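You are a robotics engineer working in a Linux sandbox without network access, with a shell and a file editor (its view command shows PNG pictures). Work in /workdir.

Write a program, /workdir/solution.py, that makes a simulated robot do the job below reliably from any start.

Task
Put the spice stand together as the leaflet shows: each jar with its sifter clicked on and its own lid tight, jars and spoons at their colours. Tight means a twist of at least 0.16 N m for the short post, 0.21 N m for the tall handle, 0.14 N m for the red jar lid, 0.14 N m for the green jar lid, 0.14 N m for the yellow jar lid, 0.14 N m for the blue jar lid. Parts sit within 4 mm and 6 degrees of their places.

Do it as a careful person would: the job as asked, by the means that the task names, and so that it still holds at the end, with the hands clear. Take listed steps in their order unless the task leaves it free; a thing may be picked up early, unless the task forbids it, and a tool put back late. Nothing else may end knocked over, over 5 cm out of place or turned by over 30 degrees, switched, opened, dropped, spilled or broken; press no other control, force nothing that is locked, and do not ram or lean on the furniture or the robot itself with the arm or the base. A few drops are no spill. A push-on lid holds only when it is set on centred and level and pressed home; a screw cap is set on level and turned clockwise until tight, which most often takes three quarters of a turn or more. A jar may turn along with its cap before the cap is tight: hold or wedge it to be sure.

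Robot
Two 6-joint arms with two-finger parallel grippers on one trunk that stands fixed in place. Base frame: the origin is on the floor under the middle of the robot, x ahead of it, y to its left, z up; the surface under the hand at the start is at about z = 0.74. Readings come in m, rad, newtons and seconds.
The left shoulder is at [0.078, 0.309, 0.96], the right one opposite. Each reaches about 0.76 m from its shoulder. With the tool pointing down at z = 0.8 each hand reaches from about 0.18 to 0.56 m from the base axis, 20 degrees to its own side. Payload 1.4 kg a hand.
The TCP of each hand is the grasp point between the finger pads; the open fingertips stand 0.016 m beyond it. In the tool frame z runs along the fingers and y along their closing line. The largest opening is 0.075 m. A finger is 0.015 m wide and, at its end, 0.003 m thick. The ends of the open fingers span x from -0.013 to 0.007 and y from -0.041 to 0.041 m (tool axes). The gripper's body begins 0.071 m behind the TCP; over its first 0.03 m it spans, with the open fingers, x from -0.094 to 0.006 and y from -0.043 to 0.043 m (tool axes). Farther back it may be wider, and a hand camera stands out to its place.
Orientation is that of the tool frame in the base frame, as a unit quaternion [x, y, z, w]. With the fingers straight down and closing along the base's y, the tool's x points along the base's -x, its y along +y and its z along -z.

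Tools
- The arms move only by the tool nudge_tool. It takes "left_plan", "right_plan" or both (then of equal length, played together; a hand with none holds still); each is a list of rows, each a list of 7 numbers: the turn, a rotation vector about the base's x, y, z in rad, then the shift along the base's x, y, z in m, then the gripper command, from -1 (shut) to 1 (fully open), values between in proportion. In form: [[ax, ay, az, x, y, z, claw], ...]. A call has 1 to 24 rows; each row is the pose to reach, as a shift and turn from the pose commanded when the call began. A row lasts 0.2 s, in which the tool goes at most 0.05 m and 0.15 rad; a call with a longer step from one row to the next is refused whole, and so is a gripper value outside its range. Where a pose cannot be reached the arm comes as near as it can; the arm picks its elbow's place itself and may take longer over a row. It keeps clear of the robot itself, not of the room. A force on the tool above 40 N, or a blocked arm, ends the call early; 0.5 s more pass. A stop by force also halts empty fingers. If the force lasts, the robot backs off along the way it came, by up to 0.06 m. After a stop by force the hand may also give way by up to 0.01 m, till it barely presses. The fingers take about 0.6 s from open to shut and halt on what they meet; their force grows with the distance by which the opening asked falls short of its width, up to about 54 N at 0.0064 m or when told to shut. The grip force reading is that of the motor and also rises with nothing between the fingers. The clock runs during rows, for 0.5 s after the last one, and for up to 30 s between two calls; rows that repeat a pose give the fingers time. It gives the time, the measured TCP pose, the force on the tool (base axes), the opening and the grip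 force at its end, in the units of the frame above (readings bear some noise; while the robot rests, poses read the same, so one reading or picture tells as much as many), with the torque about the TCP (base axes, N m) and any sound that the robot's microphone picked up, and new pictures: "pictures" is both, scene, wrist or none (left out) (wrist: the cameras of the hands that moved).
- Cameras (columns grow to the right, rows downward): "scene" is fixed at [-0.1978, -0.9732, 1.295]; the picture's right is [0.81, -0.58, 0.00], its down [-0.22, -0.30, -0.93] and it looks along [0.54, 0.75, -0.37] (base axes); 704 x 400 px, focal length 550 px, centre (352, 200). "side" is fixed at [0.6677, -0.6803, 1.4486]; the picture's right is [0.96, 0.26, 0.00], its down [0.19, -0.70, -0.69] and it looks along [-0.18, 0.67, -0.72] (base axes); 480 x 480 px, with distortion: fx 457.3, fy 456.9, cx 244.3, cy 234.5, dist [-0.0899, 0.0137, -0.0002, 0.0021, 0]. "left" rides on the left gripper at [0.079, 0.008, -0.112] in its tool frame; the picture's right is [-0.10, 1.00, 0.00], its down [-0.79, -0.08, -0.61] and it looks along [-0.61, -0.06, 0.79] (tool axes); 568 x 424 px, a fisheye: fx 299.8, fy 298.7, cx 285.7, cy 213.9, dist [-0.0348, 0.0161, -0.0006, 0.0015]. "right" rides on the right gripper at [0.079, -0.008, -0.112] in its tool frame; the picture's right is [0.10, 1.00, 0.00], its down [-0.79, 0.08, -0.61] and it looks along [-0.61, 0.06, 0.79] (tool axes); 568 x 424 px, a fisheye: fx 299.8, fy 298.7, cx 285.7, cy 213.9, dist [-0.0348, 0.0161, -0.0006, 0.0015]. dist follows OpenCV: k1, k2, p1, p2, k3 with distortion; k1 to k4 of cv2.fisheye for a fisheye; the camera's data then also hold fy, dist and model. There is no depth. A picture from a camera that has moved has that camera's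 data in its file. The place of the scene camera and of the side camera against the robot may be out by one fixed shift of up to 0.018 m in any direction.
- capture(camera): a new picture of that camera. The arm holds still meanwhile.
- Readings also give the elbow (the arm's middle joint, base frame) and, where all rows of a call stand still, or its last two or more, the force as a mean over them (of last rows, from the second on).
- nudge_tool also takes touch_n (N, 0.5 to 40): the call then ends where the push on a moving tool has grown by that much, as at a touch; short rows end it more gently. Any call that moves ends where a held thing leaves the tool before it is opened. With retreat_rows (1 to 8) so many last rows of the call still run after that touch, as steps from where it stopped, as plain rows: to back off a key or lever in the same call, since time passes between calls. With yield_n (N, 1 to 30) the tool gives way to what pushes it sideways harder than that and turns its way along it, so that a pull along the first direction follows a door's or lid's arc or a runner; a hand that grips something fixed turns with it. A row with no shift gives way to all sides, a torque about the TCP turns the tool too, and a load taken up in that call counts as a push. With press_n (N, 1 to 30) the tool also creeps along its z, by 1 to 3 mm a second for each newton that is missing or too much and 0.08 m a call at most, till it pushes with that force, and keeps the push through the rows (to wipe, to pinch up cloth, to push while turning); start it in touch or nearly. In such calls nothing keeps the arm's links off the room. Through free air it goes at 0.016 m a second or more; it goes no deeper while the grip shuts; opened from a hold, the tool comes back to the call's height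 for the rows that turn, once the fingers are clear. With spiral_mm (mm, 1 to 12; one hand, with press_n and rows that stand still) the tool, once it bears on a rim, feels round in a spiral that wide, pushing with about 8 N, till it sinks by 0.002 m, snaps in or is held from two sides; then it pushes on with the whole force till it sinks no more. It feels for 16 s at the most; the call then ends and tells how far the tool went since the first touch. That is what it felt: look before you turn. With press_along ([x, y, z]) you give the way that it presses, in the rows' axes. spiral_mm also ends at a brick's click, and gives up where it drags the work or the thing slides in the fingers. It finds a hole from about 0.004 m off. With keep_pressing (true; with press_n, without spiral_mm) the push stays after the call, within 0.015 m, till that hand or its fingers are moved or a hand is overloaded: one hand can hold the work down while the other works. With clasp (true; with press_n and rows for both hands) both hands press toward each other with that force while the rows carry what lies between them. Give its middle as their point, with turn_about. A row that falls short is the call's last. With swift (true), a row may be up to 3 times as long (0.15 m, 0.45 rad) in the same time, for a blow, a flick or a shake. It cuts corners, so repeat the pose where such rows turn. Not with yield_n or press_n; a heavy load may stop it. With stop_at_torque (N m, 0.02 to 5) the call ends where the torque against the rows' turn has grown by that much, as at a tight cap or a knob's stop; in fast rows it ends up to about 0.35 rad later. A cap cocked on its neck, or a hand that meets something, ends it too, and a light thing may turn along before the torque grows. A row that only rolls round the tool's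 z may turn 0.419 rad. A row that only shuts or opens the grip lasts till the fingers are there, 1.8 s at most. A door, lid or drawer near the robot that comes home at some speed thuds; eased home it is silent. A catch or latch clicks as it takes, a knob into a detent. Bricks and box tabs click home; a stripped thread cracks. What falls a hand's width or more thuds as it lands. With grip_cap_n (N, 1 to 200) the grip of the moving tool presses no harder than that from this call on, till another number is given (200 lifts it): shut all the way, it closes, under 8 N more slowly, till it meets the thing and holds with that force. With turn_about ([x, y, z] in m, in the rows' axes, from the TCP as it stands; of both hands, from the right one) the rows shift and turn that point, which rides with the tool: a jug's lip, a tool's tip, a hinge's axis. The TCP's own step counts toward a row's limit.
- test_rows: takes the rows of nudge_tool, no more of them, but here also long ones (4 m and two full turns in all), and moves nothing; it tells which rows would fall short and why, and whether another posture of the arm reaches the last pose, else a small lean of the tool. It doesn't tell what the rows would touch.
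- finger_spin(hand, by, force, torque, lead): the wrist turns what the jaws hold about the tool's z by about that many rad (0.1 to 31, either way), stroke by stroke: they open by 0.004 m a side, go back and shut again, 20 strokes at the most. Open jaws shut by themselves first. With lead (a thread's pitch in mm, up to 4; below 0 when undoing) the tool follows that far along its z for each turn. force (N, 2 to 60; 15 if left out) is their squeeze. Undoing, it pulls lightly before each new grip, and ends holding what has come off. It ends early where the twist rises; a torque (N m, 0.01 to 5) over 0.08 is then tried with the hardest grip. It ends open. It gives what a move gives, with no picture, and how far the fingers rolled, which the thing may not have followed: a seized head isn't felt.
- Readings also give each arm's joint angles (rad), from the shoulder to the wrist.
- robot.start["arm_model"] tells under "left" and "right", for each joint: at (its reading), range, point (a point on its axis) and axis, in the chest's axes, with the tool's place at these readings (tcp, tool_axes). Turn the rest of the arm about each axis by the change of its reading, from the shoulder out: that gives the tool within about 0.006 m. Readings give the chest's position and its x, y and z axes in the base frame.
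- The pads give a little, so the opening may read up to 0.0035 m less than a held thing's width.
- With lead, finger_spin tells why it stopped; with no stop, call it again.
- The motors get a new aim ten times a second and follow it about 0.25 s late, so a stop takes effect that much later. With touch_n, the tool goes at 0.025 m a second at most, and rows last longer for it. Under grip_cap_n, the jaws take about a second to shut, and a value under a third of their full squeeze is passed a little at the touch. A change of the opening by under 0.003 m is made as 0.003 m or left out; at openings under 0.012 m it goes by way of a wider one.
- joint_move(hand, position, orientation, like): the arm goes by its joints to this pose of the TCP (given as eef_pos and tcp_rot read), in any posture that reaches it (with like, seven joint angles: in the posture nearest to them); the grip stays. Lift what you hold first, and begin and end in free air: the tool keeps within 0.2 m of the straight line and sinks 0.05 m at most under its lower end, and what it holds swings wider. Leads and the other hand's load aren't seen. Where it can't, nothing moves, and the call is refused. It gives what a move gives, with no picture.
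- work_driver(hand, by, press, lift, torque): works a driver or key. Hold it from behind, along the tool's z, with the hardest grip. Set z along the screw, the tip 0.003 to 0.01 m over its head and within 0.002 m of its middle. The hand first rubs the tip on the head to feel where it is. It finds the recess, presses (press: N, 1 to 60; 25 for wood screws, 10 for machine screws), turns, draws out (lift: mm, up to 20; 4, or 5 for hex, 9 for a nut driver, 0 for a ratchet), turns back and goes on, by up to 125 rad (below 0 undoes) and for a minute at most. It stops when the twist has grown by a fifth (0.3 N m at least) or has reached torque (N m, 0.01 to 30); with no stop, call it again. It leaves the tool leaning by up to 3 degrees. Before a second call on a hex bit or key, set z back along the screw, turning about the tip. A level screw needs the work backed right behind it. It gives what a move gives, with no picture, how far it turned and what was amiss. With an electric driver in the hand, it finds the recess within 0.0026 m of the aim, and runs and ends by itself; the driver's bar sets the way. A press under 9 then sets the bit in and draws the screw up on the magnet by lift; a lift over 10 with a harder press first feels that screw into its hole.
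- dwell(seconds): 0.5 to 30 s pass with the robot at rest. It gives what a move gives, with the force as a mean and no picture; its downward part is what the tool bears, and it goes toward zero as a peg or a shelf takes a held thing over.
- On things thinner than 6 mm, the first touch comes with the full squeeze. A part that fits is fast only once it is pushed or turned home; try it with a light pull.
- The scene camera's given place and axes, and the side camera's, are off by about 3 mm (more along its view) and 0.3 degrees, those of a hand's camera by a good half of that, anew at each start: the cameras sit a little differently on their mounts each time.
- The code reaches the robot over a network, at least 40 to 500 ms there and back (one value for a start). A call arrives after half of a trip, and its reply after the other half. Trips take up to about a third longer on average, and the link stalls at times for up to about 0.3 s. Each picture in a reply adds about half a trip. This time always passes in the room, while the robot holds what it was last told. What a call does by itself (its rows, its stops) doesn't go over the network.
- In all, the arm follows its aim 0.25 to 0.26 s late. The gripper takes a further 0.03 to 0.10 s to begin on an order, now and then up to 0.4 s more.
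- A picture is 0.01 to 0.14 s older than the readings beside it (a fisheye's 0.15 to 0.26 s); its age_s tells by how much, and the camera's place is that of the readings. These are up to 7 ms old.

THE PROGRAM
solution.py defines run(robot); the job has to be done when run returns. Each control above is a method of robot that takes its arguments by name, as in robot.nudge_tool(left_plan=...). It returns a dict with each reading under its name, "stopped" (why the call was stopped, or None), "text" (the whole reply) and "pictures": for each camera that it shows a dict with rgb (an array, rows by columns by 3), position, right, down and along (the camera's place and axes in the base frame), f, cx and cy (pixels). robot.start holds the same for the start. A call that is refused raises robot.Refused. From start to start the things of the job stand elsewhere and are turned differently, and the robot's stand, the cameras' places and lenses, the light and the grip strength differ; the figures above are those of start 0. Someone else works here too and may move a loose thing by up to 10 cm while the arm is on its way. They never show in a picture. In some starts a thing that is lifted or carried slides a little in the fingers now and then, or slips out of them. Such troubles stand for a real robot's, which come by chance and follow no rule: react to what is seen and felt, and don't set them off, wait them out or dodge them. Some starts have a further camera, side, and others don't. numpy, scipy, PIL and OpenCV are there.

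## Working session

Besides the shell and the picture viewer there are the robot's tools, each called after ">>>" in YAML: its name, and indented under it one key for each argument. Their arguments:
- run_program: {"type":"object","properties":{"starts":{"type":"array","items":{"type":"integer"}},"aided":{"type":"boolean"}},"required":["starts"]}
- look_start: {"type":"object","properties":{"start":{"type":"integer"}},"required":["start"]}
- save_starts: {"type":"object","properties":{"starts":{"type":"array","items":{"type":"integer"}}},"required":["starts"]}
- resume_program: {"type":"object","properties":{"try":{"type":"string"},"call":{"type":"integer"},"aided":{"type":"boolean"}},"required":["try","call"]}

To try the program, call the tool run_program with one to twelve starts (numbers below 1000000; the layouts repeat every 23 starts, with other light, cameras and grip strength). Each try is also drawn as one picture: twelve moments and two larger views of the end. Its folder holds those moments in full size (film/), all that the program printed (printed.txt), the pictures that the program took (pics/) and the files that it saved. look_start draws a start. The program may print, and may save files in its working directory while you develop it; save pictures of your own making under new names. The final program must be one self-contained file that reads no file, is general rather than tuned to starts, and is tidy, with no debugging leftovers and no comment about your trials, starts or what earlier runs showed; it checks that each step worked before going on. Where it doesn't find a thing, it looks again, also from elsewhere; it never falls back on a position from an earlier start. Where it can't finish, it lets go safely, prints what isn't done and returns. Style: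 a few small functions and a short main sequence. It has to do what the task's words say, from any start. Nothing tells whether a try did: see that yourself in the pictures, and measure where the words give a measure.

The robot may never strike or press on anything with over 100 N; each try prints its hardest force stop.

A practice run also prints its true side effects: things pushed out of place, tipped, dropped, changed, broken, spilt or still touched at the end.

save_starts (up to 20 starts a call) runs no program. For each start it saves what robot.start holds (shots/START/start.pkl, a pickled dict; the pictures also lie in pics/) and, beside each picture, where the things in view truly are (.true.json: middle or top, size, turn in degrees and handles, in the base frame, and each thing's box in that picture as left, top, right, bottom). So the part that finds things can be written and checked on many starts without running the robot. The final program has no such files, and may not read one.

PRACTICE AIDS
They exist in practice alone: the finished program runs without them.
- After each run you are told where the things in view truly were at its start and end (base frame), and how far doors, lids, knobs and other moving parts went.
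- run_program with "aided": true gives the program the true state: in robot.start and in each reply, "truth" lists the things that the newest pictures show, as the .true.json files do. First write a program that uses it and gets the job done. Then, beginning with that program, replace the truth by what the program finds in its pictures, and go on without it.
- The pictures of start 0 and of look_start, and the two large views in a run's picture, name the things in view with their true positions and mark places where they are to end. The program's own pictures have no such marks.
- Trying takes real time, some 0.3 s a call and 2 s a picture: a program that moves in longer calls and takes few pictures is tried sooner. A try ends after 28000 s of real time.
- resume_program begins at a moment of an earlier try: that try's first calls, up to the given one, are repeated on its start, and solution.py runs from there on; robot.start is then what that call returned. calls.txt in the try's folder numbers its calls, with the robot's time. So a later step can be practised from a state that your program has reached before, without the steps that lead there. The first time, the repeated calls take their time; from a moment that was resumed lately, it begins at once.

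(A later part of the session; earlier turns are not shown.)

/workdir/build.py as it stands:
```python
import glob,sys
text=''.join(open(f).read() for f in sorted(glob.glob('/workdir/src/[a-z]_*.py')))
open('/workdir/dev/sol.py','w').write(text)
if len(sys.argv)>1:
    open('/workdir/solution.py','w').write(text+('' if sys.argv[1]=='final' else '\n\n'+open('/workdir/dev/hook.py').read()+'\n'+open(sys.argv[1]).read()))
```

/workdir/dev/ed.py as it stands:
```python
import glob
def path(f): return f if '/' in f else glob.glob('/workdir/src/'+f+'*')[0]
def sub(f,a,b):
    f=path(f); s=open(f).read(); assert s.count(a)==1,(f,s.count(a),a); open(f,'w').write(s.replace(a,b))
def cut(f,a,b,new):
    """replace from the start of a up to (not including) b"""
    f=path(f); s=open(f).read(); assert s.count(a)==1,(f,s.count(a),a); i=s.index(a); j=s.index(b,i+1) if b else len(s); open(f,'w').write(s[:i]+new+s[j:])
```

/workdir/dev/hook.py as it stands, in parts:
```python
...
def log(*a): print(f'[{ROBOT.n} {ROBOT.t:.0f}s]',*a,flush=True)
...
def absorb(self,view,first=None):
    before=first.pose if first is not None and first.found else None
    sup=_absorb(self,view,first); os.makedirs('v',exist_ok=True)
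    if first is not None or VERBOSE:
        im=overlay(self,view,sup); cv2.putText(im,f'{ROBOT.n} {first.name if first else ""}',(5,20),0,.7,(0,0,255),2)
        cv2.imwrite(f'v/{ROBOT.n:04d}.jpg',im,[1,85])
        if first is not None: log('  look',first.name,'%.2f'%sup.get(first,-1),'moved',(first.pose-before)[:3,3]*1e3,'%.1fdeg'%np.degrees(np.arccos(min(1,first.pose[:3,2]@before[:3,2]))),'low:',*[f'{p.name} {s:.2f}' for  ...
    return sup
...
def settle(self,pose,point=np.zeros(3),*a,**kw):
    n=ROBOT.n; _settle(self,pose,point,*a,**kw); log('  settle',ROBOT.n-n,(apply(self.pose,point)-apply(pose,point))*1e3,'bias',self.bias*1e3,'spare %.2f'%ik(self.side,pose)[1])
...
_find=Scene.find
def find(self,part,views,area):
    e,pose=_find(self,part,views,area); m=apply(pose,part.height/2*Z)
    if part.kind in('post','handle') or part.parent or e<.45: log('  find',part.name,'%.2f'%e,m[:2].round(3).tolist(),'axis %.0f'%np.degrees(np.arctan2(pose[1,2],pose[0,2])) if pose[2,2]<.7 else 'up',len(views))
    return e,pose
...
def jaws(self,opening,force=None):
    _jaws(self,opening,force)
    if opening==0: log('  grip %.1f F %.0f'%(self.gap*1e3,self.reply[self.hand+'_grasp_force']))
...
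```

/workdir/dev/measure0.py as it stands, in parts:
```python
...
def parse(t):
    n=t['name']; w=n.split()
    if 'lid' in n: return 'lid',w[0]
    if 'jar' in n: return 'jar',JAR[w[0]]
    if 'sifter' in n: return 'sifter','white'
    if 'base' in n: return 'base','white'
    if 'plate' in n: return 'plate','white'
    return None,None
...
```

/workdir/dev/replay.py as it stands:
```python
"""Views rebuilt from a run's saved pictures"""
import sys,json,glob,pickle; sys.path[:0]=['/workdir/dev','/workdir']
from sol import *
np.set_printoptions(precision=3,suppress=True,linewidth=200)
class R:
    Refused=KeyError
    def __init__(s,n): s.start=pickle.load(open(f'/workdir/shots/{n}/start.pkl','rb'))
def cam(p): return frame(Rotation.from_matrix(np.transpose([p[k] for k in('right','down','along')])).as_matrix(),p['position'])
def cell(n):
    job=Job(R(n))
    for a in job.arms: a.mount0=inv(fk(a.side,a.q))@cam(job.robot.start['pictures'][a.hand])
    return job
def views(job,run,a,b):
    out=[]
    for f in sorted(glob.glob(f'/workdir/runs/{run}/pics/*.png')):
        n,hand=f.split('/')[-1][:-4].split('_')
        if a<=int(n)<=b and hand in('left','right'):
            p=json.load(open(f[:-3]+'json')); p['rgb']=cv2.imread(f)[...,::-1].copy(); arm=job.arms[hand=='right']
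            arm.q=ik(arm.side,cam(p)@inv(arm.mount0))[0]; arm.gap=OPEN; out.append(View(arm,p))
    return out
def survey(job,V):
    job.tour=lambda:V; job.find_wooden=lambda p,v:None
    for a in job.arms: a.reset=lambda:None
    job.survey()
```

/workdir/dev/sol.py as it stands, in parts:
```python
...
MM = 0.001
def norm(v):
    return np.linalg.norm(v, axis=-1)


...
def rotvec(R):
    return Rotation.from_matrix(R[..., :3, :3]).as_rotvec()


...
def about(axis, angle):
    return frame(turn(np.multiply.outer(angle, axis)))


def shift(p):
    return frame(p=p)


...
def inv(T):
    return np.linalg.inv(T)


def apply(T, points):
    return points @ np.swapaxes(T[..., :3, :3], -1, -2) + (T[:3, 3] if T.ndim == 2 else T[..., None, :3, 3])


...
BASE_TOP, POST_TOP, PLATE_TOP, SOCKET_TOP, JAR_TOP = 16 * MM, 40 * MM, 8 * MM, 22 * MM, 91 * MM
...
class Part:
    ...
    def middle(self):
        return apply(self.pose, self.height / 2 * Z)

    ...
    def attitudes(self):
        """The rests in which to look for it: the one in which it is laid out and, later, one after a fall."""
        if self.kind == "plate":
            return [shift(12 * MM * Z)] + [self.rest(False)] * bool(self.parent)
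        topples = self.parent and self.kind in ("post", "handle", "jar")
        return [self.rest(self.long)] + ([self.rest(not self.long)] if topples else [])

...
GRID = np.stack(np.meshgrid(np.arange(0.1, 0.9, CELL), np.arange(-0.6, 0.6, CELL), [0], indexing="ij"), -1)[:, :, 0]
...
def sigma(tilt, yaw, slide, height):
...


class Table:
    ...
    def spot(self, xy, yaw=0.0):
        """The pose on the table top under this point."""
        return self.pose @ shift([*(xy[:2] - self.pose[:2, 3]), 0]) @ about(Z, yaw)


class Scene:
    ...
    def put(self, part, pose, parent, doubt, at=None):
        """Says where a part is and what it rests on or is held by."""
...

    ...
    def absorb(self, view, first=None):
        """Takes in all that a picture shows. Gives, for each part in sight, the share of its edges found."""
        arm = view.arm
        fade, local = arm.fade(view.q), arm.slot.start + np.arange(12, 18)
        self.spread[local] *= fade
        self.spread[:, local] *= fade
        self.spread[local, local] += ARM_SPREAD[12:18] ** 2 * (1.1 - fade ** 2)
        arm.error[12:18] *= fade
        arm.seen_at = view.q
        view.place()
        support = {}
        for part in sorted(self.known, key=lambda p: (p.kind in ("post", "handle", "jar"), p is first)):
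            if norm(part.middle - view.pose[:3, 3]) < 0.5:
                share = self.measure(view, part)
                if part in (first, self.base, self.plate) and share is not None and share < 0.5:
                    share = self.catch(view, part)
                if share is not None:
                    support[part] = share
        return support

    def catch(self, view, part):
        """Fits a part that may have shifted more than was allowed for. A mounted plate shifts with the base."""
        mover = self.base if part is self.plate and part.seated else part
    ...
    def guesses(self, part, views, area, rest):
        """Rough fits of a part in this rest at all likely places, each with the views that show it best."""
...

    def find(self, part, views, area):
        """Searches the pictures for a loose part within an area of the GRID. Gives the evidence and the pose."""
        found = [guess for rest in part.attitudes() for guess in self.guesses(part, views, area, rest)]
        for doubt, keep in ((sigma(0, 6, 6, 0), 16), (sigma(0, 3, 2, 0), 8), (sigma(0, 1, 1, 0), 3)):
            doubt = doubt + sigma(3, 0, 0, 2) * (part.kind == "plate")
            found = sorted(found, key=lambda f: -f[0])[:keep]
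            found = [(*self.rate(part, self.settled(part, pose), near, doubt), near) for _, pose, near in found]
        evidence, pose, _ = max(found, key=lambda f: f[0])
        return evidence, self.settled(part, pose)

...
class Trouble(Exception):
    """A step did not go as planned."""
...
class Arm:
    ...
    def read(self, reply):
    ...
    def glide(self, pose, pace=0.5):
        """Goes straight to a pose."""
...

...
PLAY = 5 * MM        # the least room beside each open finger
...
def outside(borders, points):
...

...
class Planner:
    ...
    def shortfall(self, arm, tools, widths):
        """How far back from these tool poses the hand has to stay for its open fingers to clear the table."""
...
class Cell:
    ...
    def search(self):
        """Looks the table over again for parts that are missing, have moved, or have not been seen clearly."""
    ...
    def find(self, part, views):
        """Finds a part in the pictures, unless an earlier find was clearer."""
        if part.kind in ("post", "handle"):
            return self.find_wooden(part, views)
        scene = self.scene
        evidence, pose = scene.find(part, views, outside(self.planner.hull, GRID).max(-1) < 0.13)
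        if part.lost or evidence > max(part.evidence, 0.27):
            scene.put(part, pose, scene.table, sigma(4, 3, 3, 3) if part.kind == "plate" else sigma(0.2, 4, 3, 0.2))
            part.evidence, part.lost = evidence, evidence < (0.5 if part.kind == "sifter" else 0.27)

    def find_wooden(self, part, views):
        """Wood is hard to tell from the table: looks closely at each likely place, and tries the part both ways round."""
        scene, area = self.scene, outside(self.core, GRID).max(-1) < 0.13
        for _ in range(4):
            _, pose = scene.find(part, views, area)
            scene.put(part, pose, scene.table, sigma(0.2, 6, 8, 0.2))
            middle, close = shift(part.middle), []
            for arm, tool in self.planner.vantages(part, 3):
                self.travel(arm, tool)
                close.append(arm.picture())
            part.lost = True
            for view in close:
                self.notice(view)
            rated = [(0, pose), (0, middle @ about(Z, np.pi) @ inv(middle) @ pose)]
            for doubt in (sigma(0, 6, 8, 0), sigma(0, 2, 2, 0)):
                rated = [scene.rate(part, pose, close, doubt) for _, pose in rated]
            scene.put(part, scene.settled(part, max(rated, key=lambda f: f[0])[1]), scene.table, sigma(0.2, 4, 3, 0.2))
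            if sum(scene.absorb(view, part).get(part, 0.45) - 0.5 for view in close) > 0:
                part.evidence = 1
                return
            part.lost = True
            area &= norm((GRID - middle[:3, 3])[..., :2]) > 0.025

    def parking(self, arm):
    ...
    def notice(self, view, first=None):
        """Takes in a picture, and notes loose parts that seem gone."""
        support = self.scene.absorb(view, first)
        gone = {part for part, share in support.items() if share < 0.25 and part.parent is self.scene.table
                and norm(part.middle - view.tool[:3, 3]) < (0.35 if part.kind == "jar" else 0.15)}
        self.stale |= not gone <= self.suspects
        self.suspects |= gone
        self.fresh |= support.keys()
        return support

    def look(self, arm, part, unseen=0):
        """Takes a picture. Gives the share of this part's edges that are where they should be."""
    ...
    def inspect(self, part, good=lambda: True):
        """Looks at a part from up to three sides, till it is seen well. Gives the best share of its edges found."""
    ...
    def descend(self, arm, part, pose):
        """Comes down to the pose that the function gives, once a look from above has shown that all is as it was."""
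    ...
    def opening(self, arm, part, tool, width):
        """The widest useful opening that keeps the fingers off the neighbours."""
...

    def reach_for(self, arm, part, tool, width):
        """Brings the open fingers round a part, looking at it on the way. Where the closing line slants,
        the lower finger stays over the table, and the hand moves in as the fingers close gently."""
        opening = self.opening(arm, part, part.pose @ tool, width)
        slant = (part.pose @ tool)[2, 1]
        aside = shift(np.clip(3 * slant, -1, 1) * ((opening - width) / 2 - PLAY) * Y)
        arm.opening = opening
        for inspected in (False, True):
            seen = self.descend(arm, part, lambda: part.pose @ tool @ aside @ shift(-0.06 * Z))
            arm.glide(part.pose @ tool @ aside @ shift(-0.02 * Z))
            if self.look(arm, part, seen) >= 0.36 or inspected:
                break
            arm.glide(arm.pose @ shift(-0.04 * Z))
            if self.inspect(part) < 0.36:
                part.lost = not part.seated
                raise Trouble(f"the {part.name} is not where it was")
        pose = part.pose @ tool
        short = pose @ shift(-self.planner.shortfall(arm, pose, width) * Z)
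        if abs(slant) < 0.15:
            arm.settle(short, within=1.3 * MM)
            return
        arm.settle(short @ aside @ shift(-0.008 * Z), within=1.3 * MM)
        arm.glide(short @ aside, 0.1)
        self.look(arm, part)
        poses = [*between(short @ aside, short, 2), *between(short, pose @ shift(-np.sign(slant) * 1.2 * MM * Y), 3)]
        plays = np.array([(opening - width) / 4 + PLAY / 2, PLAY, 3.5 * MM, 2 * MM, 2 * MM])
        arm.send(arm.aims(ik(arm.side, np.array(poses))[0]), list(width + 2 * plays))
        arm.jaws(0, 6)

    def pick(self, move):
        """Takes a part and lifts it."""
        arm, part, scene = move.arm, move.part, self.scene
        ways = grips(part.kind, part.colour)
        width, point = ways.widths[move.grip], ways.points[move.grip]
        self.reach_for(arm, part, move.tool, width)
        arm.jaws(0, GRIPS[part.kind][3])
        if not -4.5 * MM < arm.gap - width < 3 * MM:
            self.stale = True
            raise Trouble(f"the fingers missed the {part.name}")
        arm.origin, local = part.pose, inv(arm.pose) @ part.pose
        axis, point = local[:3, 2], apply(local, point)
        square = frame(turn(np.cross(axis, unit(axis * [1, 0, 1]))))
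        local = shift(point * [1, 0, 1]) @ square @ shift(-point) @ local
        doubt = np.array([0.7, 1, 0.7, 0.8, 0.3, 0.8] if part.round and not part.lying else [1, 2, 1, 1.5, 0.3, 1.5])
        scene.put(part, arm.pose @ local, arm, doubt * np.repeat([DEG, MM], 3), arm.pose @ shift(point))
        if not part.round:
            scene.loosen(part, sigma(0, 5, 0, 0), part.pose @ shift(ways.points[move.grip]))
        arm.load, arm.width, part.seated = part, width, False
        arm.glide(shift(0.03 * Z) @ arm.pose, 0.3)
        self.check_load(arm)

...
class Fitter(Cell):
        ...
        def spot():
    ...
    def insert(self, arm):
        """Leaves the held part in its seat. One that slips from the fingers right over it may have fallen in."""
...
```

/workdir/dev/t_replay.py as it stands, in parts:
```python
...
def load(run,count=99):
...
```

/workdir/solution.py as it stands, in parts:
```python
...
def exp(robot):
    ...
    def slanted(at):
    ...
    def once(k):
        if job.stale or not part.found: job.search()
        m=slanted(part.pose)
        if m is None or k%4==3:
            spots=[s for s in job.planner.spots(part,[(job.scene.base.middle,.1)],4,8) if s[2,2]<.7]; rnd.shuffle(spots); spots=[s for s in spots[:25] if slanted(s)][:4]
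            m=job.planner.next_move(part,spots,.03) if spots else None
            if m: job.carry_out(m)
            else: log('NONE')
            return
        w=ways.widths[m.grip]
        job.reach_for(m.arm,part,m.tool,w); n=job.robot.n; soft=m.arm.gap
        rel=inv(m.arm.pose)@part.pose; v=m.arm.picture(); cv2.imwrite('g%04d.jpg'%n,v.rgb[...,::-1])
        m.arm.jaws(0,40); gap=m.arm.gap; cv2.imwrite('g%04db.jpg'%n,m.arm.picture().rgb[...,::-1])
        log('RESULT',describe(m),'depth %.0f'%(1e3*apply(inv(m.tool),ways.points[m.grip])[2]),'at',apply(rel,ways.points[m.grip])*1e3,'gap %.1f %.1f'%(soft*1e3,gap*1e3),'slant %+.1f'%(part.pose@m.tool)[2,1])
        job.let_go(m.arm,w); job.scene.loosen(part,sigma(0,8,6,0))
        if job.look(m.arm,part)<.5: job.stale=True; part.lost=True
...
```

```bash
cd /workdir && python3 - <<'E'
import sys; sys.path.insert(0,'dev')
from ed import *
cut('g_','''    def reach_for(self''','''    def pick(self''','''    def reach_for(self, arm, part, tool, width):
        """Brings the open fingers round a part, looking at it on the way. Where the closing line slants,
        they narrow step by step to stay over the table, and close gently, the upper one first."""
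        arm.opening = self.opening(arm, part, part.pose @ tool, width)
        for inspected in (False, True):
            seen = self.descend(arm, part, lambda: part.pose @ tool @ shift(-0.06 * Z))
            arm.glide(part.pose @ tool @ shift(-0.02 * Z))
            if self.look(arm, part, seen) >= 0.36 or inspected:
                break
            arm.glide(arm.pose @ shift(-0.04 * Z))
            if self.inspect(part) < 0.36:
                part.lost = not part.seated
                raise Trouble(f"the {part.name} is not where it was")
        pose = part.pose @ tool
        short, slant = pose @ shift(-self.planner.shortfall(arm, pose, width) * Z), pose[2, 1]
        if abs(slant) < 0.15:
            arm.settle(short, within=1.3 * MM)
            return
        arm.settle(pose @ shift(-0.02 * Z), within=2 * MM)
        arm.jaws(width + 2 * PLAY)
        arm.settle(short @ shift(-0.003 * Z), within=1.3 * MM)
        self.look(arm, part)
        arm.jaws(width + 1.2 * PLAY)
        arm.settle(part.pose @ tool @ shift(-np.sign(slant) * MM * Y), within=1.3 * MM)
        arm.jaws(0, 6)

''')
sub('d_','''    def find(self, part, views, area):
        """Searches the pictures for a loose part within an area of the GRID. Gives the evidence and the pose."""
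        found = [guess for rest in part.attitudes() for guess in self.guesses(part, views, area, rest)]
''','''    def find(self, part, views, area, ruled_out=()):
        """Searches the pictures for a loose part within an area of the GRID. Gives the evidence and the pose."""
        found = [(evidence * all(norm(apply(pose, part.height / 2 * Z) - place) > 0.03 for place in ruled_out), pose, near)
                 for rest in part.attitudes() for evidence, pose, near in self.guesses(part, views, area, rest)]
''')
sub('g_','''        scene, area = self.scene, outside(self.core, GRID).max(-1) < 0.13
        for _ in range(4):
            _, pose = scene.find(part, views, area)
''','''        scene, area, ruled_out = self.scene, outside(self.core, GRID).max(-1) < 0.13, []
        for _ in range(6):
            _, pose = scene.find(part, views, area, ruled_out)
''')
sub('g_','''            area &= norm((GRID - middle[:3, 3])[..., :2]) > 0.025
''','''            ruled_out.append(middle[:3, 3])
            area &= norm((GRID - ruled_out[-1])[..., :2]) > 0.025
''')
sub('dev/hook.py','''def find(self,part,views,area):
    e,pose=_find(self,part,views,area)''','''def find(self,part,views,area,*a):
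    e,pose=_find(self,part,views,area,*a)''')
sub('dev/hook.py',"if first is not None: log('  look'","if before is not None: log('  look'")
sub('./solution.py',"        m=slanted(part.pose)\n","        if not part.found: return\n        m=slanted(part.pose)\n")
E
python3 build.py && cat > /tmp/t1.py <<'E'
import sys; sys.path.insert(0,'/workdir/dev')
from replay import *
job=cell(31); run='044_start31'; survey(job,views(job,run,1,48)); sc=job.scene; h=sc.handle
V=views(job,run,317,352)
for v in V: sc.absorb(v)
h.parent=sc.table; area=outside(job.core,GRID).max(-1)<.13; out=[]
for k in range(5):
    e,p=sc.find(h,V,area,out); m=apply(p,h.height/2*Z); print('%.2f'%e,m,p[:3,2]); out.append(m); area&=norm((GRID-m)[...,:2])>.025
E
python3 /tmp/t1.py
```

```text
0.26 [ 0.661 -0.249  0.754] [ 0.224 -0.973  0.052]
0.27 [ 0.473 -0.317  0.754] [-0.071 -0.996  0.052]
0.25 [ 0.508 -0.353  0.754] [-0.997 -0.05   0.054]
0.27 [ 0.545 -0.313  0.754] [-0.358  0.932  0.052]
0.23 [ 0.625 -0.071  0.754] [ 0.532 -0.845  0.051]
```

>>> run_program:
  starts: [8,9,31]

```text
start 8: the program ran to its end; ended at 1067 s after 560 calls; force stops 0; side effects: none; picture: runs/045_start8/film.png
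truly, at the start (base frame, m): spice stand base middle [0.455, -0.075, 0.754], turned -90.0 degrees; holder plate middle [0.604, 0.124, 0.763], turned -93.0 degrees; paprika spice jar middle [0.33, -0.174, 0.785], turned 176.0 degrees; red measuring spoon middle [0.327, 0.164, 0.746], turned -172.0 degrees; sage spice jar middle [0.41, -0.212, 0.785], turned 175.0 degrees; green measuring spoon middle [0.387, 0.16, 0.746], turned 180.0 degrees; mustard spice jar middle [0.479, -0.206, 0.785], turned -97.0 degrees; yellow measuring spoon middle [0.435, 0.166, 0.745], turned -177.0 degrees; allspice spice jar middle [0.637, -0.148, 0.785], turned -77.0 degrees; blue measuring spoon middle [0.488, 0.168, 0.745], turned -179.0 degrees; short post middle [0.654, -0.055, 0.753], turned 97.0 degrees; tall handle middle [0.732, -0.295, 0.753], turned -94.0 degrees; white sifter middle [0.322, -0.022, 0.744], turned 119.0 degrees; red jar lid middle [0.512, -0.324, 0.75], turned 80.0 degrees; white sifter middle [0.383, 0.044, 0.744], turned 76.0 degrees; green jar lid middle [0.556, -0.224, 0.75], turned 83.0 degrees
truly, at the end (base frame, m): spice stand base middle [0.455, -0.075, 0.754], turned -90.0 degrees; holder plate middle [0.604, 0.124, 0.763], turned -93.0 degrees; paprika spice jar middle [0.33, -0.174, 0.785], turned 176.0 degrees; red measuring spoon middle [0.327, 0.164, 0.746], turned -172.0 degrees; sage spice jar middle [0.41, -0.212, 0.785], turned 175.0 degrees; green measuring spoon middle [0.387, 0.16, 0.746], turned 180.0 degrees; mustard spice jar middle [0.479, -0.206, 0.785], turned -97.0 degrees; yellow measuring spoon middle [0.435, 0.166, 0.745], turned -177.0 degrees; allspice spice jar middle [0.637, -0.148, 0.785], turned -77.0 degrees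; blue measuring spoon middle [0.488, 0.168, 0.745], turned -179.0 degrees; short post middle [0.654, -0.055, 0.753], turned 97.0 degrees; tall handle middle [0.621, -0.262, 0.753], turned -171.0 degrees; white sifter middle [0.322, -0.022, 0.744], turned 119.0 degrees; red jar lid middle [0.512, -0.324, 0.75], turned 80.0 degrees; white sifter middle [0.383, 0.044, 0.744], turned 76.0 degrees; green jar lid middle [0.556, -0.224, 0.75], turned 83.0 degrees
[560 1066s] END real 1031 cpu 91 pics 285 moves 648 MB 219

start 9: the program ran to its end; ended at 1136 s after 599 calls; force stops 0; side effects: none; picture: runs/045_start9/film.png
truly, at the start (base frame, m): spice stand base middle [0.472, -0.079, 0.754], turned 87.0 degrees; holder plate middle [0.615, 0.13, 0.763], turned -90.0 degrees; paprika spice jar middle [0.321, -0.254, 0.785], turned -111.0 degrees; red measuring spoon middle [0.33, 0.157, 0.746], turned -180.0 degrees; sage spice jar middle [0.319, -0.179, 0.785], turned -107.0 degrees; green measuring spoon middle [0.389, 0.151, 0.746], turned -172.0 degrees; mustard spice jar middle [0.42, -0.241, 0.785], turned -57.0 degrees; yellow measuring spoon middle [0.438, 0.163, 0.745], turned 180.0 degrees; allspice spice jar middle [0.643, -0.191, 0.785], turned -51.0 degrees; blue measuring spoon middle [0.483, 0.139, 0.745], turned -176.0 degrees; short post middle [0.627, -0.086, 0.753], turned 45.0 degrees; tall handle middle [0.668, -0.283, 0.753], turned -73.0 degrees; white sifter middle [0.34, -0.032, 0.744], turned -11.0 degrees; red jar lid middle [0.502, -0.284, 0.75], turned 102.0 degrees; white sifter middle [0.326, 0.059, 0.744], turned 102.0 degrees; green jar lid middle [0.577, -0.288, 0.75], turned 149.0 degrees
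truly, at the end (base frame, m): spice stand base middle [0.469, -0.135, 0.754], turned 87.0 degrees; holder plate middle [0.615, 0.13, 0.763], turned -90.0 degrees; paprika spice jar middle [0.321, -0.254, 0.785], turned -111.0 degrees; red measuring spoon middle [0.33, 0.157, 0.746], turned -180.0 degrees; sage spice jar middle [0.319, -0.179, 0.785], turned -107.0 degrees; green measuring spoon middle [0.389, 0.151, 0.746], turned -172.0 degrees; mustard spice jar middle [0.42, -0.241, 0.785], turned -57.0 degrees; yellow measuring spoon middle [0.438, 0.163, 0.745], turned 180.0 degrees; allspice spice jar middle [0.644, -0.192, 0.785], turned -51.0 degrees; blue measuring spoon middle [0.483, 0.139, 0.745], turned -176.0 degrees; short post middle [0.627, -0.086, 0.753], turned 45.0 degrees; tall handle middle [0.552, -0.005, 0.753], turned 96.0 degrees; white sifter middle [0.34, -0.032, 0.744], turned -11.0 degrees; red jar lid middle [0.502, -0.284, 0.75], turned 102.0 degrees; white sifter middle [0.326, 0.059, 0.744], turned 102.0 degrees; green jar lid middle [0.577, -0.288, 0.75], turned 149.0 degrees
[495 936s] TROUBLE something has been moved
[599 1136s] END real 1073 cpu 100 pics 290 moves 677 MB 215

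start 31: the program ran to its end; ended at 823 s after 512 calls; force stops 0; side effects: none; picture: runs/045_start31/film.png
truly, at the start (base frame, m): spice stand base middle [0.455, -0.075, 0.754], turned -90.0 degrees; holder plate middle [0.604, 0.124, 0.763], turned -93.0 degrees; paprika spice jar middle [0.33, -0.174, 0.785], turned 176.0 degrees; red measuring spoon middle [0.327, 0.164, 0.746], turned -172.0 degrees; sage spice jar middle [0.41, -0.212, 0.785], turned 175.0 degrees; green measuring spoon middle [0.387, 0.16, 0.746], turned 180.0 degrees; mustard spice jar middle [0.479, -0.206, 0.785], turned -97.0 degrees; yellow measuring spoon middle [0.435, 0.166, 0.745], turned -177.0 degrees; allspice spice jar middle [0.637, -0.148, 0.785], turned -77.0 degrees; blue measuring spoon middle [0.488, 0.168, 0.745], turned -179.0 degrees; short post middle [0.654, -0.055, 0.753], turned 97.0 degrees; tall handle middle [0.732, -0.295, 0.753], turned -94.0 degrees; white sifter middle [0.322, -0.022, 0.744], turned 119.0 degrees; red jar lid middle [0.512, -0.324, 0.75], turned 80.0 degrees; white sifter middle [0.383, 0.044, 0.744], turned 76.0 degrees; green jar lid middle [0.556, -0.224, 0.75], turned 83.0 degrees
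truly, at the end (base frame, m): spice stand base middle [0.455, -0.075, 0.754], turned -90.0 degrees; holder plate middle [0.604, 0.124, 0.763], turned -93.0 degrees; paprika spice jar middle [0.33, -0.174, 0.785], turned 176.0 degrees; red measuring spoon middle [0.327, 0.164, 0.746], turned -172.0 degrees; sage spice jar middle [0.41, -0.212, 0.785], turned 175.0 degrees; green measuring spoon middle [0.387, 0.16, 0.746], turned 180.0 degrees; mustard spice jar middle [0.479, -0.206, 0.785], turned -97.0 degrees; yellow measuring spoon middle [0.435, 0.166, 0.745], turned -177.0 degrees; allspice spice jar middle [0.637, -0.148, 0.785], turned -77.0 degrees; blue measuring spoon middle [0.488, 0.168, 0.745], turned -179.0 degrees; short post middle [0.654, -0.055, 0.753], turned 97.0 degrees; tall handle middle [0.489, -0.277, 0.753], turned -81.0 degrees; white sifter middle [0.322, -0.022, 0.744], turned 119.0 degrees; red jar lid middle [0.512, -0.324, 0.75], turned 80.0 degrees; white sifter middle [0.383, 0.044, 0.744], turned 76.0 degrees; green jar lid middle [0.556, -0.224, 0.75], turned 83.0 degrees
[512 823s] END real 850 cpu 82 pics 237 moves 525 MB 217
```

```bash
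cd /workdir && for s in 8 9 31; do echo $s; grep -h "RESULT\|NONE\|TROUBLE\|find h" runs/045_start$s/log.txt | uniq -f2 | sed 's/-> lying//; s/RESULT//; s/handle//' | cut -c1-150; done; grep -h settle runs/045_*/log.txt | awk '{print $4}' | sort -n | uniq -c
```

```text
8
[38 72s]   find  0.37 [0.734, -0.286] axis 5 16
[75 179s]  r  h46 t-131 p54 i35  [0.69, -0.29] depth 13 at [-1.1 -0.3 14.3] gap 14.8 13.7 slant -0.6
[96 213s]  r  h56 t-138 p59 i35  [0.69, -0.29] depth 13 at [ 0.6 -0.3 12.7] gap 14.0 13.0 slant -0.6
[117 247s]  r  h46 t-138 p59 i35  [0.69, -0.29] depth 13 at [ 0.2 -0.5 13. ] gap 14.4 13.7 slant -0.6
[165 340s]  r  h36 t-120 p47 i35  [0.59, -0.29] depth 13 at [ 1.2  0.9 12.2] gap 14.8 14.0 slant -0.6
[186 372s]  r  h36 t-120 p47 i35  [0.59, -0.3] depth 13 at [ 0.8 -1.  13.1] gap 14.8 14.0 slant -0.6
[211 410s]  r  h56 t-131 p54 i35  [0.59, -0.29] depth 13 at [-0.8  0.2 12.9] gap 14.0 13.3 slant -0.6
[253 485s]  r  h36 t-105 p39 i35  [0.37, -0.33] depth 13 at [ 1.1  0.3 11.5] gap 14.8 14.0 slant -0.6
[292 580s]  l  h46 t65 p40 i35  [0.37, -0.33] depth 13 at [ 1.5 -0.9 11.4] gap 14.4 13.7 slant +0.6
[348 686s]  r  h36 t-105 p39 i35  [0.37, -0.33] depth 13 at [-0.1 -0.7 12.9] gap 15.1 14.0 slant -0.6
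[392 771s]  r  h46 t-120 p47 i35  [0.59, -0.29] depth 13 at [ 3.1  0.1 12.8] gap 14.0 13.3 slant -0.6
[418 809s]  r  h46 t-120 p47 i35  [0.59, -0.29] depth 13 at [ 1.1 -0.5 12.9] gap 14.4 13.7 slant -0.6
[440 844s]  r  h56 t-131 p54 i35  [0.59, -0.29] depth 13 at [ 2.6 -0.1 13.5] gap 14.0 13.0 slant -0.6
[485 924s]  r  h46 t-105 p39 i35  [0.58, -0.3] depth 13 at [-1.6 -1.6 12.9] gap 14.8 14.0 slant -0.6
[506 956s]  r  h46 t-105 p39 i35  [0.58, -0.3] depth 13 at [-0.5 -1.2 13.5] gap 14.8 13.7 slant -0.6
[528 988s]  r  h36 t-105 p39 i35  [0.58, -0.3] depth 13 at [ 2.2 -0.7 13.3] gap 14.8 14.0 slant -0.6
9
[38 74s]   find  0.31 [0.662, -0.302] axis 24 16
[104 228s]  r  h46 t-120 p47 i35  [0.58, -0.17] depth 13 at [-0.5 -3.4 12.7] gap 14.3 13.9 slant +0.6
[124 258s]  r  h46 t-90 p35 i35  [0.58, -0.17] depth 13 at [ 0.7  0.5 13.1] gap 14.3 13.9 slant +0.6
[171 346s]  r  h36 t-120 p47 i35  [0.58, -0.17] depth 13 at [-0.2  0.6 12.5] gap 14.9 14.3 slant +0.6
[193 377s]  r  h46 t-90 p35 i35  [0.58, -0.17] depth 13 at [-0.  -0.6 13.2] gap 14.3 13.9 slant +0.6
[215 414s]  r  h46 t77 p36 i35  [0.58, -0.17] depth 13 at [ 0.9 -1.1 12.3] gap 14.6 13.9 slant -0.6
[270 514s]  r  h36 t65 p40 i35  [0.57, -0.22] depth 13 at [ 1.4 -0.9 12.1] gap 14.9 14.3 slant -0.6
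[292 554s]  r  h46 t77 p36 i35  [0.57, -0.22] depth 13 at [ 1.1  3.4 15. ] gap 14.6 13.9 slant +0.6
[316 588s]  r  h56 t77 p36 i35  [0.58, -0.23] depth 13 at [ 1.1 -0.8 13.3] gap 13.9 13.6 slant -0.6
[359 674s]  r  h36 t44 p53 i35  [0.61, -0.27] depth 13 at [ 2.   0.9 13.6] gap 14.9 14.3 slant +0.6
[418 799s]  r  h36 t53 p47 i35  [0.61, -0.27] depth 13 at [ 1.2  0.4 13.1] gap 14.9 13.9 slant +0.6
[447 850s]  r  h46 t44 p56 i40  [0.62, -0.27] depth 13 at [-2.3  1.3 12.7] gap 14.3 13.6 slant -0.6
[488 924s]  r  h46 t53 p47 i35  [0.62, -0.04] depth 13 at [ 1.7 -0.7 12.3] gap 14.3 13.9 slant +0.6
[495 936s] TROUBLE something has been moved
[549 1042s]  r  h46 t53 p47 i35  [0.62, -0.04] depth 13 at [ 1.2 -0.9 12.7] gap 14.3 13.9 slant +0.6
[570 1074s]  r  h56 t90 p35 i35  [0.62, -0.04] depth 13 at [ 2.5 -1.  14. ] gap 13.9 13.6 slant +0.6
31
[38 67s]   find  0.38 [0.731, -0.288] axis 5 16
[74 165s]  r  h46 t-131 p54 i35  [0.69, -0.29] depth 13 at [ 0.6 -1.6 11. ] gap 14.7 14.1 slant -0.6
[96 197s]  r  h46 t-138 p59 i35  [0.69, -0.29] depth 13 at [ 0.9 -0.6 13.3] gap 14.5 13.9 slant -0.6
[118 227s]  r  h56 t-138 p59 i35  [0.69, -0.29] depth 13 at [ 1.7 -0.4 13. ] gap 14.1 13.2 slant -0.6
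[163 305s]  r  h46 t-120 p47 i35  [0.53, -0.28] depth 13 at [ 1.2  1.3 12. ] gap 14.3 13.6 slant +0.6
[184 330s]  r  h46 t-105 p39 i35  [0.53, -0.28] depth 13 at [ 1.   0.3 13.5] gap 14.3 13.6 slant +0.6
[203 355s]  r  h46 t-120 p47 i35  [0.53, -0.28] depth 13 at [ 3.2  1.4 13.2] gap 14.3 13.6 slant +0.6
[254 443s]  r  h36 t-105 p39 i35  [0.62, -0.2] depth 13 at [-1.5  0.3 13.2] gap 15.0 14.3 slant +0.6
[275 474s]  r  h46 t77 p36 i35  [0.62, -0.2] depth 13 at [ 0.2  0.4 13.2] gap 14.5 13.9 slant -0.6
[301 517s]  r  h36 t-90 p35 i35  [0.61, -0.2] depth 13 at [-0.2  0.  12.6] gap 15.0 14.3 slant +0.6
[351 591s]  r  h36 t-105 p39 i35  [0.38, -0.28] depth 13 at [ 2.   1.7 13.7] gap 14.7 14.1 slant +0.6
[370 615s]  r  h36 t-90 p35 i35  [0.38, -0.28] depth 13 at [-1.2  0.4 12.6] gap 15.0 14.3 slant +0.6
[395 646s]  r  h46 t-120 p47 i35  [0.38, -0.28] depth 13 at [-0.8  0.4 13.4] gap 14.5 13.6 slant +0.6
[440 720s]  r  h36 t-120 p47 i35  [0.52, -0.27] depth 13 at [ 0.8  0.7 13.4] gap 15.0 14.1 slant +0.6
[463 752s]  r  h36 t-120 p47 i35  [0.53, -0.27] depth 13 at [ 1.1 -0.7 13.6] gap 15.0 14.3 slant +0.6
[486 779s]  r  h46 t-120 p47 i35  [0.52, -0.27] depth 13 at [-0.5  1.3 12.9] gap 14.3 13.9 slant +0.6
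    107 1
     27 2
     10 3
      9 4
      1 5
      2 6
```

```bash
cd /workdir; sed -n '/^\[49[0-9] /,/^\[54[0-9] /p' runs/045_start9/log.txt | cut -c1-150 | head; grep -n "SEARCH\|MOUNT" runs/041_start85/log.txt runs/041_start79/log.txt runs/041_start72/log.txt | cut -d: -f1,3 | sed 's/real.*//; s/runs.041_//; s/.log.txt//' | grep -B1 -A1 SEARCH | tr '\n' ' '
```

```text
[491 928s]   look handle 0.72 moved [0.9 0.2 0. ] 0.3deg low:
[493 933s]   look handle 0.80 moved [ 0.1 -0.1 -0. ] 0.1deg low:
[495 936s]   look handle 0.84 moved [ 0.1 -0.  -0. ] 0.0deg low: base 0.02
[495 936s] TROUBLE something has been moved
[497 938s] SEARCH
[533 1015s]   find base 0.71 [0.468, -0.148] up 16
[533 1015s]   lost: []
[535 1023s]   look handle 0.68 moved [ 0.  0. -0.] 0.0deg low:
[537 1026s]   look handle 0.72 moved [-0. -0. -0.] 0.0deg low:
[539 1028s]   look handle 0.81 moved [ 0.  0. -0.] 0.0deg low:
start85:[55 144s] SEARCH start85:[127 296s] MOUNT post  start85:[147 341s] SEARCH start85:[191 438s] MOUNT post  start85:[219 506s] SEARCH start85:[410 864s] MOUNT plate  -- start85:[692 1370s] MOUNT blue jar  start85:[706 1400s] SEARCH start85:[742 1470s] MOUNT blue jar  -- start85:[1814 3321s] MOUNT blue spoon  start79:[94 247s] SEARCH start79:[130 330s] MOUNT post  start79:[310 712s] SEARCH start79:[345 788s] MOUNT plate  -- start79:[1081 2336s] MOUNT blue lid  start79:[1081 2336s] SEARCH start79:[1254 2702s] MOUNT red lid  -- start72:[248 563s] MOUNT handle  start72:[284 637s] SEARCH start72:[319 710s] MOUNT handle  -- start72:[539 1144s] MOUNT green jar  start72:[553 1172s] SEARCH start72:[582 1232s] MOUNT green jar  start72:[582 1232s] SEARCH start72:[644 1359s] MOUNT yellow jar  -- start72:[706 1475s] MOUNT sifter  start72:[722 1507s] SEARCH start72:[750 1567s] MOUNT sifter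  start72:[750 1567s] SEARCH start72:[826 1725s] MOUNT sifter  
```

```bash
cd /workdir && cat > /tmp/t2.py <<'E'
import sys; sys.path.insert(0,'/workdir/dev')
from replay import *
import hook,sol
hook.log=lambda *a:None
def picnum(run,call):
    n=0
    for l in open(f'/workdir/runs/{run}/calls.txt'): pass
for run,ck in (('041_start79','1081'),('041_start85','0742'),('041_start72','0319'),('041_start72','0750')):
    n=int(run[9:])%23; fresh=cell(n); job,_=pickle.load(open(f'/workdir/runs/{run}/ck_{ck}.pkl','rb')); sc=job.scene
    for a,b in zip(job.arms,fresh.arms): a.mount0=b.mount0
    nums=[int(f.split('/')[-1].split('_')[0]) for f in glob.glob(f'/workdir/runs/{run}/pics/*.png')]
    V=views(job,run,int(ck)-60,int(ck)+400)
    high=[v.tool[2,3]>.955 for v in V]; k=next(k for k in range(len(V)) if all(high[k:k+14])); V=V[k:k+16]
    print(run,len(V),[p.name for p in sc.all if p.seated]); true=sc.plate.pose; base=sc.base.pose
    area=outside(job.planner.hull,GRID).max(-1)<.13
    sc.base.lost=True
    e,p=sc.find(sc.base,V,area); print('  base %.2f'%e,(p-base)[:3,3]*1e3)
    sc.plate.attitudes=lambda:[shift((BASE_TOP+POST_TOP)*Z)]
    e,p=sc.find(sc.plate,V,area); print('  plate %.2f'%e,(p-true)[:3,3]*1e3,np.degrees(rotvec(inv(true)@p)))
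E
python3 /tmp/t2.py
```

```text
041_start79 16 ['plate', 'yellow lid', 'green jar', 'yellow jar', 'blue jar', 'red jar', 'sifter', 'sifter', 'sifter', 'sifter', 'handle', 'post']
  base 0.22 [421.7 140.6  -1.6]
  plate 0.38 [-1.  -0.7  1.2] [ 0.7  1.  -0. ]
041_start85 16 ['plate', 'yellow jar', 'handle', 'post']
  base 0.23 [-0.6  3.2  1. ]
  plate 0.41 [-1.4 -2.  -0.4] [ 1.6  0.6 -0.3]
041_start72 16 ['plate', 'post']
  base 0.30 [-1.2  0.8  0.8]
  plate 0.64 [-1.9  1.7  2.8] [ 0.5  0.2 -0.1]
041_start72 16 ['plate', 'green jar', 'yellow jar', 'blue jar', 'red jar', 'handle', 'post']
  base 0.20 [464.4 104.4  -1.8]
  plate 0.43 [-1.4  1.7  0.1] [-0.6  0.4  0.6]
```

```bash
cd /workdir && python3 - <<'E'
import sys; sys.path.insert(0,'dev')
from ed import *
sub('b_','''            return [shift(12 * MM * Z)] + [self.rest(False)] * bool(self.parent)
''','''            heights = [BASE_TOP + POST_TOP] if self.seated else [12 * MM] + [0] * bool(self.parent)
            return [shift(height * Z) for height in heights]
''')
sub('d_','''                    support[part] = share
        return support
''','''                    support[part] = share
        if self.plate.seated and self.plate in support:
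            support[self.base] = max(support.get(self.base, 0), support[self.plate])
        return support
''')
sub('g_','''        """Finds a part in the pictures, unless an earlier find was clearer."""''','''        """Finds a part in the pictures, unless an earlier find was clearer. A mounted plate stands for the base."""''')
sub('g_','''        evidence, pose = scene.find(part, views, outside(self.planner.hull, GRID).max(-1) < 0.13)
        if part.lost or evidence > max(part.evidence, 0.27):
            scene.put(part, pose, scene.table, sigma(4, 3, 3, 3) if part.kind == "plate" else sigma(0.2, 4, 3, 0.2))
''','''        sought = scene.plate if part is scene.base and scene.plate.seated else part
        evidence, pose = scene.find(sought, views, outside(self.planner.hull, GRID).max(-1) < 0.13)
        if sought is not part:
            pose = pose @ inv(sought.pose) @ part.pose
            pose = scene.table.spot(pose[:3, 3], rotvec(pose)[2])
        if part.lost or evidence > max(part.evidence, 0.27):
            scene.put(part, pose, scene.table, sigma(4, 3, 3, 3) if part.kind == "plate" else sigma(0.2, 4, 3, 0.2))
''')
sub('g_','''(0.35 if part.kind == "jar" else 0.15)}''','''(0.35 if part.kind in ("jar", "base") else 0.15)}''')
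E
python3 build.py; cat > /tmp/t2.py <<'E'
import sys; sys.path.insert(0,'/workdir/dev')
from replay import *
import sol
for run,ck in (('041_start79','1081'),('041_start85','0742'),('041_start72','0319'),('041_start72','0750')):
  for move in (0,.006,.02,.07):
    n=int(run[9:])%23; fresh=cell(n); job,_=pickle.load(open(f'/workdir/runs/{run}/ck_{ck}.pkl','rb')); sc=job.scene
    for a,b in zip(job.arms,fresh.arms): a.mount0=b.mount0
    V=views(job,run,int(ck)-60,int(ck)+400)
    high=[v.tool[2,3]>.955 for v in V]; k=next(k for k in range(len(V)) if all(high[k:k+14])); V=V[k:k+16]
    true=sc.plate.pose; sc.base.local=shift([move*.6,move*.8,0])@sc.base.local@about(Z,move*6)
    job.tour=lambda:V; job.find_wooden=lambda *a:None; job.search(); p=sc.plate.pose
    print(run,move,'%.2f'%sc.base.evidence,(p-true)[:3,3]*1e3,np.degrees(rotvec(inv(true)@p)),[p.name for p in sc.all if not p.found],flush=True)
E
python3 /tmp/t2.py
```

```text
041_start79 0 0.59 [-0.151  0.213  0.004] [ 0.327 -0.021 -0.251] []
041_start79 0.006 0.59 [ 0.522  1.404 -0.189] [0.441 0.126 0.102] []
041_start79 0.02 0.59 [ 0.02   0.306 -0.015] [ 0.337  0.011 -0.242] []
041_start79 0.07 0.44 [0.271 2.29  0.877] [ 0.331  0.05  -0.724] []
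041_start85 0 0.59 [-0.007 -0.093 -0.037] [ 0.049  0.001 -0.021] []
041_start85 0.006 0.59 [2.401 3.452 0.166] [0.006 0.094 1.432] []
041_start85 0.02 0.59 [-0.047 -0.107 -0.132] [ 0.024  0.062 -0.075] []
041_start85 0.07 0.50 [-0.893 -0.163  1.061] [ 0.081  0.021 -1.173] []
041_start72 0 0.64 [-0.064 -0.219 -0.123] [-0.002 -0.019 -0.016] []
041_start72 0.006 0.64 [ 2.884  4.006 -0.761] [-0.04   0.134  1.447] []
041_start72 0.02 0.64 [ 0.062 -0.241 -0.199] [-0.01   0.034  0.06 ] []
041_start72 0.07 0.72 [ 0.771 -0.597  0.803] [0.215 0.267 0.489] []
041_start72 0 0.64 [-0.036  0.032 -0.15 ] [-0.017 -0.067 -0.009] []
041_start72 0.006 0.64 [ 2.63   3.697 -0.643] [-0.093  0.012  1.565] []
041_start72 0.02 0.64 [-0.087  0.014 -0.193] [-0.013  0.014 -0.081] []
041_start72 0.07 0.48 [ 0.312 -0.905  0.825] [ 0.217  0.185 -0.271] []
```

```bash
cd /workdir && awk 'length>120{print FILENAME":"FNR": "length": "$0}' src/*.py; python3 -m pyflakes dev/sol.py 2>&1 | head; python3 - <<'E'
import ast,re,collections
s=open('/workdir/dev/sol.py').read(); t=ast.parse(s)
names=[n.name for n in ast.walk(t) if isinstance(n,(ast.FunctionDef,ast.ClassDef))]
names+=[x.id for n in t.body if isinstance(n,ast.Assign) for tg in n.targets for x in ast.walk(tg) if isinstance(x,ast.Name)]
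names+=[n.attr for n in ast.walk(t) if isinstance(n,ast.Attribute) and isinstance(n.ctx,ast.Store)]
print([n for n in set(names) if len(re.findall(r'\b%s\b'%n,s))<2])
loads={n.attr for n in ast.walk(t) if isinstance(n,ast.Attribute) and isinstance(n.ctx,ast.Load)}
print('stored only',{n.attr for n in ast.walk(t) if isinstance(n,ast.Attribute) and isinstance(n.ctx,ast.Store)}-loads)
for f in ast.walk(t):
    if isinstance(f,ast.FunctionDef):
        used={n.id for n in ast.walk(f) if isinstance(n,ast.Name) and isinstance(n.ctx,ast.Load)}
        un=[a.arg for a in f.args.args if a.arg not in used and a.arg!='self']+[n.id for n in ast.walk(f) if isinstance(n,ast.Name) and isinstance(n.ctx,ast.Store) and n.id not in used and n.id!='_']
        if un: print(f.name,un)
print(sorted(((f.end_lineno-f.lineno+1,f.name) for f in ast.walk(t) if isinstance(f,ast.FunctionDef)),reverse=True)[:12])
E
```

```text
src/b_parts.py:39: 122:                 (here, [(21.3, 61, spice), (21.3, 68.7, spice), (13.7, 76, spice), (13.7, 80.8, spice), (0, 80.8, None)])]
src/c_vision.py:18: 122:             soft((0.2 - np.abs(warm - 0.34)) / 0.08) * soft((deep - 0.33) / 0.15) * soft((0.6 - deep + 2.5 * warm) / 0.3),
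src/d_scene.py:286: 123:         found = [(evidence * all(norm(apply(pose, part.height / 2 * Z) - place) > 0.03 for place in ruled_out), pose, near)
src/f_plan.py:24: 121: FITS = {kind: Fit(mouth * MM, rest * MM, slack * MM, push, spacing * MM) for kind, mouth, rest, slack, push, spacing in (
src/f_plan.py:25: 122:     ("post", 12, 5, 4, 2, 0.55), ("plate", 20, 0, 5, 0.5, 0.8), ("handle", 12, 5, 4, 2, 0.6), ("jar", 48, 0, 6, 1.5, 1.1),
src/f_plan.py:56: 121:                         rows.append((tools, 2 * radius * MM, costs, point, [blindness(part, tools[0], 2 * radius * MM)]))
src/f_plan.py:194: 123:         return Stroke(self.scene.arms[arm], ways.tools[grip, spin], ways.widths[grip], spans[span] * 15 * DEG, total.min())
src/f_plan.py:207: 124:             works += [2 * model.holds(s, s.place @ shift(FITS["spoon"].rest * Z), 0.06, np.inf).min() for s in scene.spoons]
src/f_plan.py:294: 125:             q = ik(arm.side, np.vstack([tools, shift(rise * Z) @ tools, *(tools @ shift(-s * Z) for s in (0.025, 0.06))]))[0]
src/f_plan.py:313: 124:         points = points[(remoteness(points) < 0.44) & (points[:, 0] > 0.375) & (outside(self.hull, points).max(-1) < -0.06)]
src/f_plan.py:316: 124:         gaps = np.array([norm((lanes[:, :, None] - apply(part.pose, part.shape.skin))[..., :2]).min(-1) for part in others])
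src/f_plan.py:347: 127:                      + 10 * np.maximum(0.2 - spare.min(1), 0) + pitch + np.abs(yaw) + self.whim * self.random.random(len(yaw)))
src/f_plan.py:460: 121:         for self.clearance, search in ((0.018, self.hop), (0.012, self.hop), (0.015, self.wander), (0.006, self.wander)):
src/g_hands.py:91: 122:         """Wood is hard to tell from the table: looks closely at each likely place, and tries the part both ways round."""
src/h_job.py:236: 125:             hemmed = [part for part in parts if base.found and part.found and part.loose and planner.hemmed(part, part.pose)]
python3.13: No module named pyflakes
['SOCKET_TOP', '__len__']
stored only set()
[(38, 'calibrate'), (32, 'route'), (32, 'profiles'), (30, '__init__'), (29, 'screw'), (29, 'measure'), (28, 'wind'), (27, 'probe'), (26, 'clues'), (25, 'reach_for'), (23, 'pull'), (23, 'find_wooden')]
```

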